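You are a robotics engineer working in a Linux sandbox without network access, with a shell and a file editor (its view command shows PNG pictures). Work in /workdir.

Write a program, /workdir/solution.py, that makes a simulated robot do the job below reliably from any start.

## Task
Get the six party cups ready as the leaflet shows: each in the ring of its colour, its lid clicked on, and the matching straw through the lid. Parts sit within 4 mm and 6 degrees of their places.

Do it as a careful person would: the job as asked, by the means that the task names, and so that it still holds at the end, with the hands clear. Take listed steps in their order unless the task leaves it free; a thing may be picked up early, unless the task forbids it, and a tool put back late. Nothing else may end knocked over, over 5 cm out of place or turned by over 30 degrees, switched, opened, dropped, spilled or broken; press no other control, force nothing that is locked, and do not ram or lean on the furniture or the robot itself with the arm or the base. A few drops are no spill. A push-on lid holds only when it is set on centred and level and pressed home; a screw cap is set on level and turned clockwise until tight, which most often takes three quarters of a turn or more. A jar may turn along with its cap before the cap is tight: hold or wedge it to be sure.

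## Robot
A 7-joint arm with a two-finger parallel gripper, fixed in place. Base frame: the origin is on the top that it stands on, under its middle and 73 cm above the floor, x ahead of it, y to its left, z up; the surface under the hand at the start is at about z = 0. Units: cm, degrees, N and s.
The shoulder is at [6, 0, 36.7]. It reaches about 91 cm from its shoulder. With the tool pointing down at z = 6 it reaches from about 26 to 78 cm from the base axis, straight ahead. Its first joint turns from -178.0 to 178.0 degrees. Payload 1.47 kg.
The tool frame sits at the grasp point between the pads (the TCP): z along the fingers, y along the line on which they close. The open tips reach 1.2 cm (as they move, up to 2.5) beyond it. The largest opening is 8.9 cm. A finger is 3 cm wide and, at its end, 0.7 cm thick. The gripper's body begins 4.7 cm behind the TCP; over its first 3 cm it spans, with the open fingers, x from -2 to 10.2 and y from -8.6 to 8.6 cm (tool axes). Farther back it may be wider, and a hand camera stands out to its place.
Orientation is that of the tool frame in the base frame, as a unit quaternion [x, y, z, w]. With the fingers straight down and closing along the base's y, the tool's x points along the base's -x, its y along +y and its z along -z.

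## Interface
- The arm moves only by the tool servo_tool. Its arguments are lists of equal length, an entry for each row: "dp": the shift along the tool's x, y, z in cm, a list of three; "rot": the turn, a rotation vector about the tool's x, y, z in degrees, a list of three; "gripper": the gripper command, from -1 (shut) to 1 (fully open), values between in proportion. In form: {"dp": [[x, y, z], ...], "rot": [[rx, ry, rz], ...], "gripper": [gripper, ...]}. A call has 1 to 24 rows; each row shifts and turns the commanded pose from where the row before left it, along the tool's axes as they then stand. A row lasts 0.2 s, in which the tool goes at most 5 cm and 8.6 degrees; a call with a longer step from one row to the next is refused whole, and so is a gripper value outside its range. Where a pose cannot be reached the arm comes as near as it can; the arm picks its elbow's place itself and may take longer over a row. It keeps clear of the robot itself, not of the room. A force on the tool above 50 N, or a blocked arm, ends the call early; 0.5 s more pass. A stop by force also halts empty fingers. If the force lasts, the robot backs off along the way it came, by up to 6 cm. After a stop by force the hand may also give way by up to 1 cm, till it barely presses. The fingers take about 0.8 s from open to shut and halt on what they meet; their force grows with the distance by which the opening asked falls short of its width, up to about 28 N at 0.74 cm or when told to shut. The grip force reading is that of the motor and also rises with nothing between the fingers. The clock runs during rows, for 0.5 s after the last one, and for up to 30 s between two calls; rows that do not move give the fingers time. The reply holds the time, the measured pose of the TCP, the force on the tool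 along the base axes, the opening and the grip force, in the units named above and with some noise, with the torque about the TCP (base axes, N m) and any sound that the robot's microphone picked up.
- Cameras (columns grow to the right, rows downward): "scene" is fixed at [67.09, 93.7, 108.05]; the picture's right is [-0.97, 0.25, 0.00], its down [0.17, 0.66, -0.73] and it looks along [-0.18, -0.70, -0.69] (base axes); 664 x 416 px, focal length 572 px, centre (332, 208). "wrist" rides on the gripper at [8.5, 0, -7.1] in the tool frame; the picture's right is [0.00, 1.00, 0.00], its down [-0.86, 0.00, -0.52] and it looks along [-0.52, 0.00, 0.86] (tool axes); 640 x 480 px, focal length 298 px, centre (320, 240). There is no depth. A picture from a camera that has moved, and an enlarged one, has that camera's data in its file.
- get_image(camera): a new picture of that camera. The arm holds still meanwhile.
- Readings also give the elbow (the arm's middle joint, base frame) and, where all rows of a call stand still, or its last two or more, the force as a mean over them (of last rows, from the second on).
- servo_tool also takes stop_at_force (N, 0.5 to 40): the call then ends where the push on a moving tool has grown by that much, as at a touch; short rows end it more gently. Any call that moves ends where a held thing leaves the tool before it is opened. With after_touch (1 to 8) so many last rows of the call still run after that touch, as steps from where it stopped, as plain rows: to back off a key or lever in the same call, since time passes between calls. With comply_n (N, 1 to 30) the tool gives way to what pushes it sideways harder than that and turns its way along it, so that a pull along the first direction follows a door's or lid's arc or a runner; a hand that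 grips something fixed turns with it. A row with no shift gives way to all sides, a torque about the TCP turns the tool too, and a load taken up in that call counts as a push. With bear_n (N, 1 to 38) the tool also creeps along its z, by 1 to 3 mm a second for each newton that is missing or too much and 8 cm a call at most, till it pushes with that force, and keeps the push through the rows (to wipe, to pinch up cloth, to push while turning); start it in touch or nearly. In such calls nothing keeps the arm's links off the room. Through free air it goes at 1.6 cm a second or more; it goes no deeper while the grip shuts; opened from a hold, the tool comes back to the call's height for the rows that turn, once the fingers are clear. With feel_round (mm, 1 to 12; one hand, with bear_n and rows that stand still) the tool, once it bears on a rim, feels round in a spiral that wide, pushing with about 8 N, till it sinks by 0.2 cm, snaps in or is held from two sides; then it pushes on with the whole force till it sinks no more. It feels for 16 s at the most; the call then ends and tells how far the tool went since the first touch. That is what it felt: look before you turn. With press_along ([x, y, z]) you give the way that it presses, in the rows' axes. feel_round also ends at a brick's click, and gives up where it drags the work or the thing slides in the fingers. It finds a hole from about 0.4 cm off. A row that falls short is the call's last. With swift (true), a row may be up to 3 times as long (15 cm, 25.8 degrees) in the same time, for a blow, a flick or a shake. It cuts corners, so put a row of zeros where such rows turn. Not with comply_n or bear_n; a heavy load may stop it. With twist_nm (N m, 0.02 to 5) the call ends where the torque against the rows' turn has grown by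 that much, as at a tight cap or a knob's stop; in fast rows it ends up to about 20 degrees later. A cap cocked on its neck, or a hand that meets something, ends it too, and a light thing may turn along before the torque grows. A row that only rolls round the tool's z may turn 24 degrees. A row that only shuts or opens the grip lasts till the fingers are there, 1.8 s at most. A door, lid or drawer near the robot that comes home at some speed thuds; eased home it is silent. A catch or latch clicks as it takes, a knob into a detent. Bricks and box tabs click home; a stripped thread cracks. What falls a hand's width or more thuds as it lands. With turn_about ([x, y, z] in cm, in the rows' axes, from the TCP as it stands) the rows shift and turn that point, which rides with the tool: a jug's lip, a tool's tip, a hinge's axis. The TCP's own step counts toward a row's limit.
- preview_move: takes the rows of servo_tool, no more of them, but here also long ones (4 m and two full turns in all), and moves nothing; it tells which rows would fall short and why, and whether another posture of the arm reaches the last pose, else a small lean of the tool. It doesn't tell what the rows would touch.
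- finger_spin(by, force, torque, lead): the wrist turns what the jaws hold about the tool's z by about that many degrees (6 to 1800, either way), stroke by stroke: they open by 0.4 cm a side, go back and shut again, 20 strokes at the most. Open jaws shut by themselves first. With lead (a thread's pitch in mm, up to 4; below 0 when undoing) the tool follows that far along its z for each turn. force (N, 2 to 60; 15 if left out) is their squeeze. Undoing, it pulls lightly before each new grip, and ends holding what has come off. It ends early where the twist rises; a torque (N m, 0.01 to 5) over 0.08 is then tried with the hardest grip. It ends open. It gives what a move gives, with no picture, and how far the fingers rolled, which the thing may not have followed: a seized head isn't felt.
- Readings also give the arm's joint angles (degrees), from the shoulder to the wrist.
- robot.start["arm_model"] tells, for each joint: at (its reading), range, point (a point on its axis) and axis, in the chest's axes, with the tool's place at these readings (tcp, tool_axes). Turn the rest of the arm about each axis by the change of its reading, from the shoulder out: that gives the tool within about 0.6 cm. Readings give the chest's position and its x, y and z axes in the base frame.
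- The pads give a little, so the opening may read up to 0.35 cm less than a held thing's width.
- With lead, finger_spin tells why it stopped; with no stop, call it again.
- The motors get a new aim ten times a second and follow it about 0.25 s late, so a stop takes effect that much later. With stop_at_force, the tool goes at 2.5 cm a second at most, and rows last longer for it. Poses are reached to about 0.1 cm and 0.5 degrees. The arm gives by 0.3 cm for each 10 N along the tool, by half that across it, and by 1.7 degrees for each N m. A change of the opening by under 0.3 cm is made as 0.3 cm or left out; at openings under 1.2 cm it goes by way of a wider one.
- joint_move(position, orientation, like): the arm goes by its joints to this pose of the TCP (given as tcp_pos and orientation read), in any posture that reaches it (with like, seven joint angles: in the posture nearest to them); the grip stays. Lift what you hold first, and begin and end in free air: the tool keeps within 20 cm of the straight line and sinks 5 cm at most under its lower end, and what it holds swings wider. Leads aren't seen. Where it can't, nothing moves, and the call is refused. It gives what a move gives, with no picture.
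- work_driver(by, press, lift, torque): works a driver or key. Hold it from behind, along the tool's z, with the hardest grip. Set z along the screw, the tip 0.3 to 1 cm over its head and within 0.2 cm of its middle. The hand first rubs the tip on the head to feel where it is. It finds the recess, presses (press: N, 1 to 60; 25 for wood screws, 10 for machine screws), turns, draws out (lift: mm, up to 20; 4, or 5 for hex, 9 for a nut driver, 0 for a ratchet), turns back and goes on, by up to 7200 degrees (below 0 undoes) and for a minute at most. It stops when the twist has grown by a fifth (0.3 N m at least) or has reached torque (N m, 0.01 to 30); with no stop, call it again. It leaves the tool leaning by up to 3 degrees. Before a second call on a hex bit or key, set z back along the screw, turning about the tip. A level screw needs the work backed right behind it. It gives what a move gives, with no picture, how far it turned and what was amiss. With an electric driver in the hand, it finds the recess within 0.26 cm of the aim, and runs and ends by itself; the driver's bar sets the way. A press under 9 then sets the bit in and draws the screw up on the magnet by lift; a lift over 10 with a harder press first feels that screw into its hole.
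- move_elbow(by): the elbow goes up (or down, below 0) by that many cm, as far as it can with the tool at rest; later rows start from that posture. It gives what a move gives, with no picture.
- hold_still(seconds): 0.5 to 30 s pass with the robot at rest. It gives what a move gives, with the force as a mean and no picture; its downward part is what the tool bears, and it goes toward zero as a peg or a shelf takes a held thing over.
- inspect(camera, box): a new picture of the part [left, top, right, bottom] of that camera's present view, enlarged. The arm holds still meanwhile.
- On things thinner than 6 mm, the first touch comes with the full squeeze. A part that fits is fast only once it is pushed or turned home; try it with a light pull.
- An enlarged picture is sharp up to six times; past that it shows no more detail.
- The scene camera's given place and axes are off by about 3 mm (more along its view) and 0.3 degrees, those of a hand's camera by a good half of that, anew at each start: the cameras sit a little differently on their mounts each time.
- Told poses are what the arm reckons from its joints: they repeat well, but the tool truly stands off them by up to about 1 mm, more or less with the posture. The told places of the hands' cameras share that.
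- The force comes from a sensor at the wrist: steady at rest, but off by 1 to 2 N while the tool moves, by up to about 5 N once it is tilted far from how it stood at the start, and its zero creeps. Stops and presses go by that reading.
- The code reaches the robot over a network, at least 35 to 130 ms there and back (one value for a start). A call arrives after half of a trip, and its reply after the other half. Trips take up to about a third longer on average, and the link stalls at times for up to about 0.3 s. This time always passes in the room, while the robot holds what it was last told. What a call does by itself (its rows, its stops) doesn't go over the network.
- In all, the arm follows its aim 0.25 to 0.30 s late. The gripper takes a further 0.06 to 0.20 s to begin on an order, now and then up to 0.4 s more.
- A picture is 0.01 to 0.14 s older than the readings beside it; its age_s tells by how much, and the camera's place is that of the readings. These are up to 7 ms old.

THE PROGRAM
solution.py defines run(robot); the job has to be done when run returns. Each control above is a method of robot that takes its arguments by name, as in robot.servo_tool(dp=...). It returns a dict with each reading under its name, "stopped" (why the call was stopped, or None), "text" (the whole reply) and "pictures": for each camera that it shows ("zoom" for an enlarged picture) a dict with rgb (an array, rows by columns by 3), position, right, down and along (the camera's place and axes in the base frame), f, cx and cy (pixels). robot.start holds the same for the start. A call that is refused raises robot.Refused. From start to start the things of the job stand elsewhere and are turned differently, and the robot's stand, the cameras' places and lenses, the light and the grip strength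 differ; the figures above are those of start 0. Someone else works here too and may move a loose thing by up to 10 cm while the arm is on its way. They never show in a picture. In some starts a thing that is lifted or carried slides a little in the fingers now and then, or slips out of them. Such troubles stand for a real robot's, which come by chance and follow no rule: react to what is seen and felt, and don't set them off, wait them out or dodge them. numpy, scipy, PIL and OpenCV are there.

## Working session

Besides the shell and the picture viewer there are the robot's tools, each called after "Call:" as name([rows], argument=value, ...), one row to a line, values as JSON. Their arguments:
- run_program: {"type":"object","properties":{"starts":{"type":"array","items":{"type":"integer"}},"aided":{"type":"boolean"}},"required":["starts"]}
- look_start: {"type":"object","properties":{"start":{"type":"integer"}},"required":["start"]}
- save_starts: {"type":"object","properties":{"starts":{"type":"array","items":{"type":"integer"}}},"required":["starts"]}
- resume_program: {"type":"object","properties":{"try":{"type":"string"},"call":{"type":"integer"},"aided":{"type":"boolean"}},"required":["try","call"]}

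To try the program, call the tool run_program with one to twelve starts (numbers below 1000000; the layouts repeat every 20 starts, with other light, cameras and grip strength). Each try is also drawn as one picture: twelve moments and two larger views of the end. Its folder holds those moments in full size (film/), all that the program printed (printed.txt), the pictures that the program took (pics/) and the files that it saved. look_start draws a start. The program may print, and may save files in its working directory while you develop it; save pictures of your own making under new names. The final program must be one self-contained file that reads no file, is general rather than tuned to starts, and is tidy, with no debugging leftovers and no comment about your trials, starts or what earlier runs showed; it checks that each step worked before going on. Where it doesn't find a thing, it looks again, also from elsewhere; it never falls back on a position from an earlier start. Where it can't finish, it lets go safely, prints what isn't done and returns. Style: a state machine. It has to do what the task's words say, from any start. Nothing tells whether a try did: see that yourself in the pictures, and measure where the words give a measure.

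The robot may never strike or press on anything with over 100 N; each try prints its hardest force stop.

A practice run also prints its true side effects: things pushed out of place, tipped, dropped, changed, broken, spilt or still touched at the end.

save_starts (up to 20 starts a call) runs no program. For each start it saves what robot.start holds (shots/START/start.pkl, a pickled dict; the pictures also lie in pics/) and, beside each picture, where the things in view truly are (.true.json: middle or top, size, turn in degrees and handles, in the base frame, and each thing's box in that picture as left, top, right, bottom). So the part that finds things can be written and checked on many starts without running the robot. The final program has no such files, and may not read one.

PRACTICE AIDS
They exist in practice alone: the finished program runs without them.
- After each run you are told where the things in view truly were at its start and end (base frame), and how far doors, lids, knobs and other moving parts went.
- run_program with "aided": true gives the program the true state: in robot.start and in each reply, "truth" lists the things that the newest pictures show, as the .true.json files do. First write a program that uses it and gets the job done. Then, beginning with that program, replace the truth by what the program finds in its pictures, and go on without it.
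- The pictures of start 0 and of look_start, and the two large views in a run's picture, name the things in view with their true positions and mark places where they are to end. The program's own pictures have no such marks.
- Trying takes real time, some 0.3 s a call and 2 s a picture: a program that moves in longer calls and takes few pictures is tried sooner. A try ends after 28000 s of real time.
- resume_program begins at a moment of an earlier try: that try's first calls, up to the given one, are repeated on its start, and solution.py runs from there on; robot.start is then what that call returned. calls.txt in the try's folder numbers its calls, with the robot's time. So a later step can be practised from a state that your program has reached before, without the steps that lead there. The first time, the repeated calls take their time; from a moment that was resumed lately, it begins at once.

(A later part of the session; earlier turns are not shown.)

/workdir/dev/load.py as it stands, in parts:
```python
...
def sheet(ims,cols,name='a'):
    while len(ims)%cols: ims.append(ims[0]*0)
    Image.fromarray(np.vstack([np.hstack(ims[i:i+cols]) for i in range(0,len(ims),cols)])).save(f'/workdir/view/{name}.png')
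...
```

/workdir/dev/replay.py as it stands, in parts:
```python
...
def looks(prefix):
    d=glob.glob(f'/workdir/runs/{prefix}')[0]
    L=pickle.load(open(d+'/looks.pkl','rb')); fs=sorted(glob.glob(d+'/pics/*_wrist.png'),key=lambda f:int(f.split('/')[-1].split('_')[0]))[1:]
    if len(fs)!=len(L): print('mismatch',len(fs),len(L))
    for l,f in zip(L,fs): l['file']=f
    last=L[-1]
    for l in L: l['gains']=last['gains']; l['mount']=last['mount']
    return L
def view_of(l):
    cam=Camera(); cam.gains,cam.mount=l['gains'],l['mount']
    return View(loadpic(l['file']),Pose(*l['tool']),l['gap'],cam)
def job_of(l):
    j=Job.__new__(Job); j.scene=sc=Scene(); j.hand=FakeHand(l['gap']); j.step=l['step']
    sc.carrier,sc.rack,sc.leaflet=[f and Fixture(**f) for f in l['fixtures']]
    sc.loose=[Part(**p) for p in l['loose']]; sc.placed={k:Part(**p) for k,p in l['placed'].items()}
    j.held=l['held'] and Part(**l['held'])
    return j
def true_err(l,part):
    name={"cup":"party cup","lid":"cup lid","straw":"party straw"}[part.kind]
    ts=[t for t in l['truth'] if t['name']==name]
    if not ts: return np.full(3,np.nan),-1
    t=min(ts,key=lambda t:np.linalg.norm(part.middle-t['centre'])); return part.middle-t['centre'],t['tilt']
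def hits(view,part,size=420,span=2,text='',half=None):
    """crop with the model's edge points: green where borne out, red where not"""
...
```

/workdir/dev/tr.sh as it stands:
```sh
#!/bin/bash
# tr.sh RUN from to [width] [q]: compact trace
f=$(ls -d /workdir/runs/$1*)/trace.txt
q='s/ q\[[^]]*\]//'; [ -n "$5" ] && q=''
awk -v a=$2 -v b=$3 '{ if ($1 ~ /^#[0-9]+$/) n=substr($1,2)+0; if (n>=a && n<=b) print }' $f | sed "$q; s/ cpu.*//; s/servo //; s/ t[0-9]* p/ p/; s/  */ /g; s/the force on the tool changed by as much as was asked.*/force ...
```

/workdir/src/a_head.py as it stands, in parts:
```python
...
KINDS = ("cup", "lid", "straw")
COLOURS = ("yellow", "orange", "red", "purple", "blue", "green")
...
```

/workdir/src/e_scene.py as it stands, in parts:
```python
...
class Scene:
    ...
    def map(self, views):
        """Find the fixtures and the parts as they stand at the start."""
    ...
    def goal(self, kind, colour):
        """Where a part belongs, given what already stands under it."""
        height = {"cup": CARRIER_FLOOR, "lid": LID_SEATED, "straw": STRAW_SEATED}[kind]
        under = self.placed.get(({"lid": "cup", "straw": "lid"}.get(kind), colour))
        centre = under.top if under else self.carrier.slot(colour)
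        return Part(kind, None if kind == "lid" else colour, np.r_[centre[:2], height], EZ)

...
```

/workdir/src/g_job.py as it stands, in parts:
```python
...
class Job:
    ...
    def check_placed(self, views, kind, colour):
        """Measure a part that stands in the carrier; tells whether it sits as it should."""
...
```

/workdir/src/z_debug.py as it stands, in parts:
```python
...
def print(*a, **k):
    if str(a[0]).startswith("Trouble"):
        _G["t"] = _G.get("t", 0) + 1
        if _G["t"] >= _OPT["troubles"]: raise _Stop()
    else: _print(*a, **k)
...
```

```bash
cd /workdir; python3 dev/sum.py 025 12 | grep -v "inspect green straw"
```

```text
025_start207 rel 18 catch 000000 snap 20 pinch 2:0.7 1:0.6 11:0.6 20:0.1 4:1.8 3:1.2 3:0.9 cpu 176 | All six cups are ready.
      #360 inspect green lid
      #548 take purple straw: the fingers missed the purple straw
025_start211 rel 18 catch 000000 snap 21 pinch 4:1.1 7:0.6 11:0.6 6:0.6 1:0.8 5:1.2 cpu 143 | All six cups are ready.
025_start212 rel 18 catch 000000 snap 18 pinch 4:1.2 6:1.8 3:0.6 1:0.7 14:1.1 6:1.5 cpu 149 | All six cups are ready.
025_start213 rel 18 catch 000000 snap 19 pinch 2:0.6 1:0.8 1:0.7 1:0.9 1:0.6 1:1.0 cpu 135 | All six cups are ready.
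025_start214 rel 18 catch 000000 snap 20 pinch 2:0.6 1:0.9 2:0.8 1:0.8 2:0.6 2:1.3 cpu 140 | All six cups are ready.
025_start215 rel 16 catch 000010 snap 20 pinch 1:0.7 2:1.1 18:0.6 5:0.8 cpu 159 | stopped by the trouble limit
      #539 inspect purple straw
      #603 search yellow straw: the yellow straw is not to be seen
      #638 search yellow straw: the yellow straw is not to be seen
      #676 search yellow straw: the yellow straw is not to be seen
      #714 search yellow straw: the yellow straw is not to be seen
      #753 search yellow straw: the yellow straw is not to be seen
      #789 search yellow straw: the yellow straw is not to be seen
      #825 search yellow straw: the yellow straw is not to be seen
      #863 search yellow straw: the yellow straw is not to be seen
025_start216 rel 18 catch 000000 snap 22 pinch 20:0.1 1:0.9 4:0.6 12:2.0 13:2.2 2:0.8 4:0.7 cpu 152 | All six cups are ready.
            found lid [ 13.72 -31.45   0.63] tilt 0.5 s0.90 [-0.01  0.    1.  ] err [-12.49 -18.95  -9.34] true tilt 0
      #439 take yellow straw: the fingers missed the yellow straw
025_start217 rel 18 catch 000000 snap 20 pinch 3:0.9 3:0.9 2:0.9 3:1.1 9:1.6 4:1.6 cpu 148 | All six cups are ready.
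025_start218 rel 18 catch 013000 snap 25 pinch 9:1.7 1:1.2 1:0.6 6:1.2 3:1.0 3:0.8 cpu 185 | All six cups are ready.
      #194 take yellow lid: the move was stopped: stopped in row 5: the held thing left the tool
      #196 recover yellow lid: the lid has left the fingers
            found lid [ 32.44 -48.9    0.62] tilt 1.0 s0.91 [-0.01  0.01  1.  ] err [10.03 -0.99  0.04] true tilt 0
      #372 carry blue lid: the move was stopped: stopped in row 9: the held thing left the tool
      #374 recover blue lid: the lid has left the fingers
            found lid [ 20.7  -63.93   0.72] tilt 0.5 s0.90 [-0.    0.01  1.  ] err [-0.   -0.12  0.14] true tilt 0
025_start219 rel 1 catch  snap 0 pinch  cpu 58 | stopped by the trouble limit
      #75 carry orange cup: the move was stopped: stopped in row 4: the held thing left the tool
      #77 recover orange cup: the orange cup has left the fingers
            found orange cup [69.63 38.53  2.13] tilt 86.3 s0.87 [ 0.95 -0.32  0.06] err [ 0.04  0.06 -0.2 ] true tilt 86
      #93 approach orange cup: there is no room to grasp the orange cup
            found orange cup [69.66 38.48  2.1 ] tilt 85.0 s0.91 [ 0.94 -0.32  0.09] err [ 0.07  0.   -0.13] true tilt 86
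      #114 approach orange cup: there is no room to grasp the orange cup
            found orange cup [69.66 38.49  2.07] tilt 85.0 s0.90 [ 0.94 -0.32  0.09] err [ 0.07  0.02 -0.16] true tilt 86
      #132 approach orange cup: there is no room to grasp the orange cup
            found orange cup [69.64 38.47  2.14] tilt 85.5 s0.90 [ 0.94 -0.32  0.08] err [ 0.04 -0.01 -0.13] true tilt 86
      #151 approach orange cup: there is no room to grasp the orange cup
            found orange cup [69.65 38.5   2.07] tilt 85.4 s0.89 [ 0.94 -0.32  0.08] err [ 0.05  0.02 -0.19] true tilt 86
      #174 approach orange cup: there is no room to grasp the orange cup
```

```bash
cd /workdir; dev/tr.sh 025_start215 528 556 150; dev/tr.sh 025_start207 356 372 150 | grep -v "^ #"; grep "release ('lid', 'green')" -A6 runs/025_start207/trace.txt | cut -c1-150
```

```text
 #528 n1 p[ 19.94 -40.89 14.75] F[-0.2 0.3 0.6] g1.36/0.1 
 #529 n1 p[ 20.06 -40.92 14.75] F[-0.3 0.3 0.7] g0.77/0.3 
 #530 n1 p[ 19.95 -40.9 14.76] F[-0.3 0.2 0.6] g1.36/0.0 
 #531 n1 p[ 20.05 -40.93 14.76] F[-0.2 0.3 0.8] g0.77/0.1 
 #532 n1 p[ 19.94 -40.89 14.75] F[-0.2 0.3 0.7] g1.36/0.0 
 #533 n1 p[ 19.94 -40.89 14.75] F[-0.2 0.3 0.6] g0.77/0.8 
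 #534 n6 p[ 20.03 -40.87 22.3 ] F[-0.1 0.3 0.5] g0.77/0.8 
== carry ('straw', 'purple')
 #536 n14 p[ 26.1 -27.09 33.75] F[ 0.3 -0.1 0.4] g0.77/0.2 
 #538 n13 p[23.4 -8.49 33.73] F[ 0.9 -0.7 -0.3] g0.77/0.6 
 check_hold purple straw [ 3.36 -0.02 13.77] tilt 165.4 s0.83 axis [-14.42 -0.13 -55.45] err [-0.05 -0.04 -0.06] tt 0 True
 check_carrier [32.69 -6.26] -138.4 s0.63 False
== inspect ('straw', 'purple')
 #541 n19 p[31.67 -7.37 28.98] F[ 0.1 -0.1 0.1] g0.77/0.4 
 #544 n17 p[32.74 -6.2 34.96] F[ 0.1 -0.1 0.1] g0.77/0.1 
 #546 n17 p[33.72 -5.13 29.02] F[ 0.1 -0.1 0. ] g0.77/0.8 
 #547 move_ n0 p[33.74 -5.16 29.06] F[0.2 0. 0.1] g0.77/0.4 
 #550 n6 p[31.82 -7.72 28.94] F[0. 0.1 0.4] g0.77/0.6 
 #551 move_ n0 p[31.85 -7.73 28.97] F[-0.2 0.1 0.4] g0.77/1.3 
 check_carrier [32.69 -6.35] -138.8 s0.75 True
 check_placed yellow straw [ 29.15 -15.02 2.58] tilt 0.6 s0.63 err [ 0. -0.16 -0.02] tt 0 False
 check_placed lid [ 29.22 -14.95 10.04] tilt 0.3 s0.77 err [-6.18 -5.35 0.07] tt 0 True
 check_placed orange straw [35.42 -9.58 2.5 ] tilt 0.2 s0.67 err [ 0.1 -0.1 -0.1] tt 1 True
 check_placed red straw [41.65 -4.44 2.5 ] tilt 0.7 s0.75 err [-0.09 -0.15 -0.1 ] tt 1 True
 check_placed lid [23.69 -8.64 10.06] tilt 1.7 s0.78 err [ 0.02 -0.06 0.08] tt 0 True
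 check_placed lid [29.88 -3.33 10.06] tilt 1.2 s0.80 err [-0.03 -0.11 0.08] tt 0 True
 check_placed lid [35.98 2.11 9.99] tilt 1.1 s0.80 err [6.09 5.32 0.01] tt 0 True
== carry ('straw', 'purple')
 #554 n17 p[23.28 -8.52 33.77] F[ 0.9 -0.6 -0.3] g0.77/0.7 
 check_hold purple straw [ 3.36 -0.04 13.78] tilt 165.4 s0.79 axis [-14.44 -0.26 -55.45] err [-0.02 -0.03 -0.01] tt 0 True
 check_carrier [32.69 -6.35] -138.8 s0.75 False
== line_up ('straw', 'purple')
 #556 n2 p[23.97 -8.83 33.76] F[ 0.9 -0.6 -0.2] g0.77/1.0 
== aim_straw ('straw', 'purple')
 check_hold lid [1.14 0.02 3.73] tilt 160.3 s0.92 axis [-19.34 0.14 -53.94] err [-6.38 -7.52 4.97] tt 0 True
 check_carrier [42.25 1.2 ] -29.1 s0.67 False
== inspect ('lid', 'green')
 check_carrier [42.23 1.23] -29.1 s0.73 True
 check_placed lid [51.48 0.81 10. ] tilt 0.4 s0.82 err [ 7.17 -4.09 0.02] tt 0 True
 check_placed lid [44.32 4.92 10.07] tilt 1.4 s0.80 err [0.03 0.04 0.09] tt 0 True
 check_placed lid [37.24 8.96 9.98] tilt 1.1 s0.83 err [-0.04 0.05 0. ] tt 0 True
 check_placed lid [47.43 -6.53 10.05] tilt 0.7 s0.78 err [ 7.33 -4.12 0.07] tt 0 True
 check_placed lid [40.07 -2.36 10.03] tilt 1.3 s0.76 err [-0. 0.04 0.05] tt 0 True
 check_placed green cup [33.14 1.58 2.15] tilt 0.9 s0.38 err [ 0.07 0.07 -0.1 ] tt 0 True
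== carry ('lid', 'green')
== release ('lid', 'green') cpu 91
   #388 servo n1 t584 p[33.12  1.57 13.76] F[ 0.7 -0.1  0.8] g4.30/0.1 q[-14   0  17 151   0  48   1] 
   #389 servo n5 t586 p[33.09  1.64 21.3 ] F[0.5 0.  0.3] g4.30/0.2 q[-13 -12  16 148   3  64  -2] 
   #390 picture
   check_placed lid [32.94  1.56 10.01] tilt 0.4 s0.90 err [-7.15  3.96  0.03] true tilt 0 True
== choose ('lid', 'green') cpu 91
== approach ('straw', 'yellow') cpu 91
```

```bash
cd /workdir/dev; cat > t33.py <<'EOF'
from replay import *
import load
L=looks('025_start215'); ins=[l for l in L if l['state']=='inspect'][:3]; V=[view_of(l) for l in ins]; ims=[]
old=load.best_tilt; res=[]
def spy(*a): 
    x=old(*a); res.append(x); return x
load.best_tilt=spy
j=job_of(ins[0])
for c in ('yellow','purple'):
    ok=j.check_placed(V,'straw',c); s=res[-1]; print(c,ok,s.score,s.tilt,s.foot,j.scene.goal('straw',c).foot,true_err(ins[0],s))
    ims+=[hits(v,s,330) for v in V]
l=[l for l in L if l['state']=='release'][-1]; j=job_of(l); v=view_of(l); ok=j.check_placed([v],*l['step']); s=res[-1]; print(l['step'],ok,s.score,s.tilt,s.foot,j.scene.goal('straw',c).foot,true_err(l,s))
ims.append(hits(v,s,330))
sheet(ims,4)
EOF
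python3 t33.py
```

```text
yellow False 0.20116421580314636 0.22451157122349188 [ 29.28 -14.94   2.56] [ 29.21 -14.97   2.6 ] (array([ 0.07, -0.11, -0.04]), 0)Traceback (most recent call last):
  File "/workdir/dev/t33.py", line 10, in <module>
    ok=j.check_placed(V,'straw',c); s=res[-1]; print(c,ok,s.score,s.tilt,s.foot,j.scene.goal('straw',c).foot,true_err(ins[0],s))
  File "/workdir/src/g_job.py", line 237, in check_placed
    part = self.scene.placed[kind, colour]
           ~~~~~~~~~~~~~~~~~^^^^^^^^^^^^^^
KeyError: ('straw', 'purple')
```

View /workdir/view/a.png

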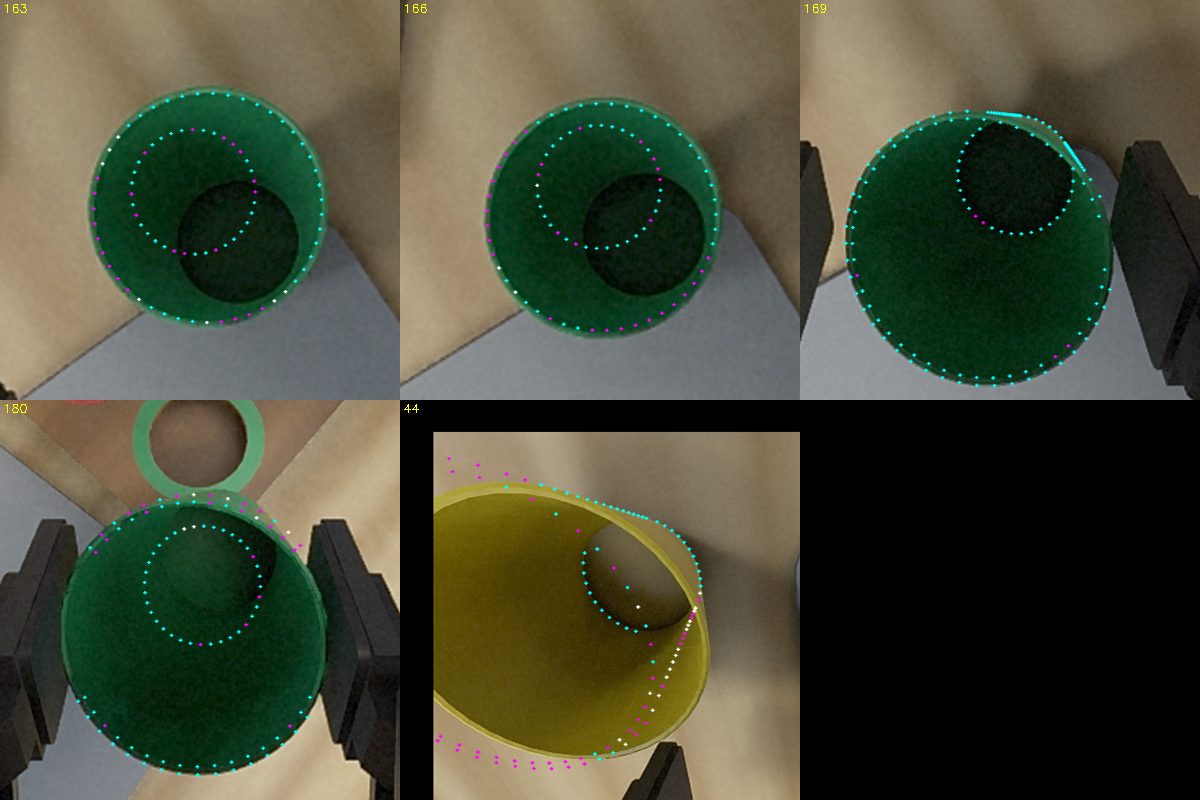

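```bash
cd /workdir/dev; cat > t34.py <<'EOF'
from replay import *
import load,sys
from multiprocessing import Pool
RUNS=[d.split('/')[-1] for d in sorted(glob.glob('/workdir/runs/02[45]*'))]
def chk(j,V,k,c):
    old,old2=load.fit_part,load.best_tilt; res=[]
    def spy(*a,**kw): res.append(old(*a,**kw)); return res[-1]
    def spy2(*a,**kw): res.append(old2(*a,**kw)); return res[-1]
    load.fit_part,load.best_tilt=spy,spy2; g=j.scene.goal(k,c)
    ok=j.check_placed(V,k,c); load.fit_part,load.best_tilt=old,old2
    return ok,res[-1],g
def one(r):
    L=looks(r); out=[]; i=0
    while i<len(L):
        l=L[i]; jobs=[]; ls=[l]
        if l['state']=='inspect':
            ls=L[i:i+3]; i+=2; jobs=[([k for k in KINDS if (k,c) in l['placed']][-1],c) for c in COLOURS if ('cup',c) in l['placed']]
        elif l['state']=='release': jobs=[l['step']]
        elif l['state'] in('carry','aim_straw') and l['step'][0]!='cup' and l['held']: jobs=[(KINDS[KINDS.index(l['step'][0])-1],l['step'][1])]
        i+=1
        if not jobs: continue
        V=[view_of(x) for x in ls]
        for k,c in jobs:
            j=job_of(L[i] if l['state']=='carry' and i<len(L) and L[i]['held'] and L[i]['step']==l['step'] else l)
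            if (k,c) not in j.scene.placed: continue
            ok,s,g=chk(j,V,k,c)
            out.append((r,l['n'],l['state'],k,c,ok,s.score,s.tilt,np.linalg.norm(s.middle-g.middle),true_err(l,s)[0],[hits(v,s,300,text='%s %d %s %.2f'%(r[-3:],l['n'],c,s.score)) for v in V] if s.score<0.42 or not ok else None))
    return out
with Pool(2) as P: out=sum(P.map(one,RUNS),[])
for key in sorted({x[2:4] for x in out}):
    o=[x for x in out if x[2:4]==key]; e=[np.hypot(*x[9][:2]) for x in o if np.linalg.norm(x[9])<3]
    print(key,len(o),'bad',sum(not x[5] for x in o),'s',np.percentile([x[6] for x in o],[0,5,50]),'tilt',np.percentile([x[7] for x in o],[50,100]),'off',np.percentile([x[8] for x in o],[50,100]),'err',np.percentile(e,[50,95,100]))
ims=[]
for x in sorted(out,key=lambda x:(x[5],x[6])):
    if x[10] and len(ims)<12: print(*x[:6],'s%.2f t%.1f off %.2f'%x[6:9],x[9]); ims+=x[10]
sheet(ims[:12],4)
EOF
time python3 t34.py
```

```text
('aim_straw', 'lid') 109 bad 0 s [0.67 0.7  0.8 ] tilt [0.76 1.32] off [0.1  0.22] err [0.07 0.15 0.19]
('carry', 'cup') 109 bad 0 s [0.47 0.58 0.69] tilt [0.71 2.11] off [0.15 0.31] err [0.07 0.16 0.2 ]
('carry', 'lid') 120 bad 0 s [0.68 0.72 0.84] tilt [0.74 1.69] off [0.12 0.26] err [0.09 0.16 0.19]
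('inspect', 'cup') 1 bad 0 s [0.38 0.38 0.38] tilt [0.94 0.94] off [0.08 0.08] err [0.1 0.1 0.1]
('inspect', 'lid') 11 bad 0 s [0.69 0.71 0.8 ] tilt [1.12 1.69] off [0.1  0.15] err [0.05 0.1  0.11]
('inspect', 'straw') 114 bad 1 s [0.2  0.55 0.73] tilt [0.72 7.22] off [0.14 0.32] err [0.09 0.21 0.32]
('release', 'cup') 109 bad 0 s [0.38 0.47 0.67] tilt [0.84 2.06] off [0.15 0.3 ] err [0.09 0.2  0.25]
('release', 'lid') 108 bad 0 s [0.73 0.77 0.85] tilt [0.47 1.5 ] off [0.1  0.25] err [0.07 0.12 0.13]
('release', 'straw') 106 bad 0 s [0.59 0.63 0.94] tilt [1.06 5.51] off [0.22 0.87] err [0.15 0.39 0.47]
025_start215 542 inspect straw yellow False s0.20 t0.2 off 0.10 [ 0.07 -0.11 -0.04]
024_start209 152 release cup blue True s0.38 t0.2 off 0.06 [-0.    0.04 -0.06]
025_start207 364 inspect cup green True s0.38 t0.9 off 0.08 [ 0.07  0.07 -0.1 ]
025_start207 112 release cup red True s0.40 t0.8 off 0.25 [ 0.06 -0.01 -0.06]
024_start208 135 release cup purple True s0.40 t0.5 off 0.22 [ 0.04  0.07 -0.05]
real	5m4.953s
user	9m43.514s
sys	0m1.383s
```

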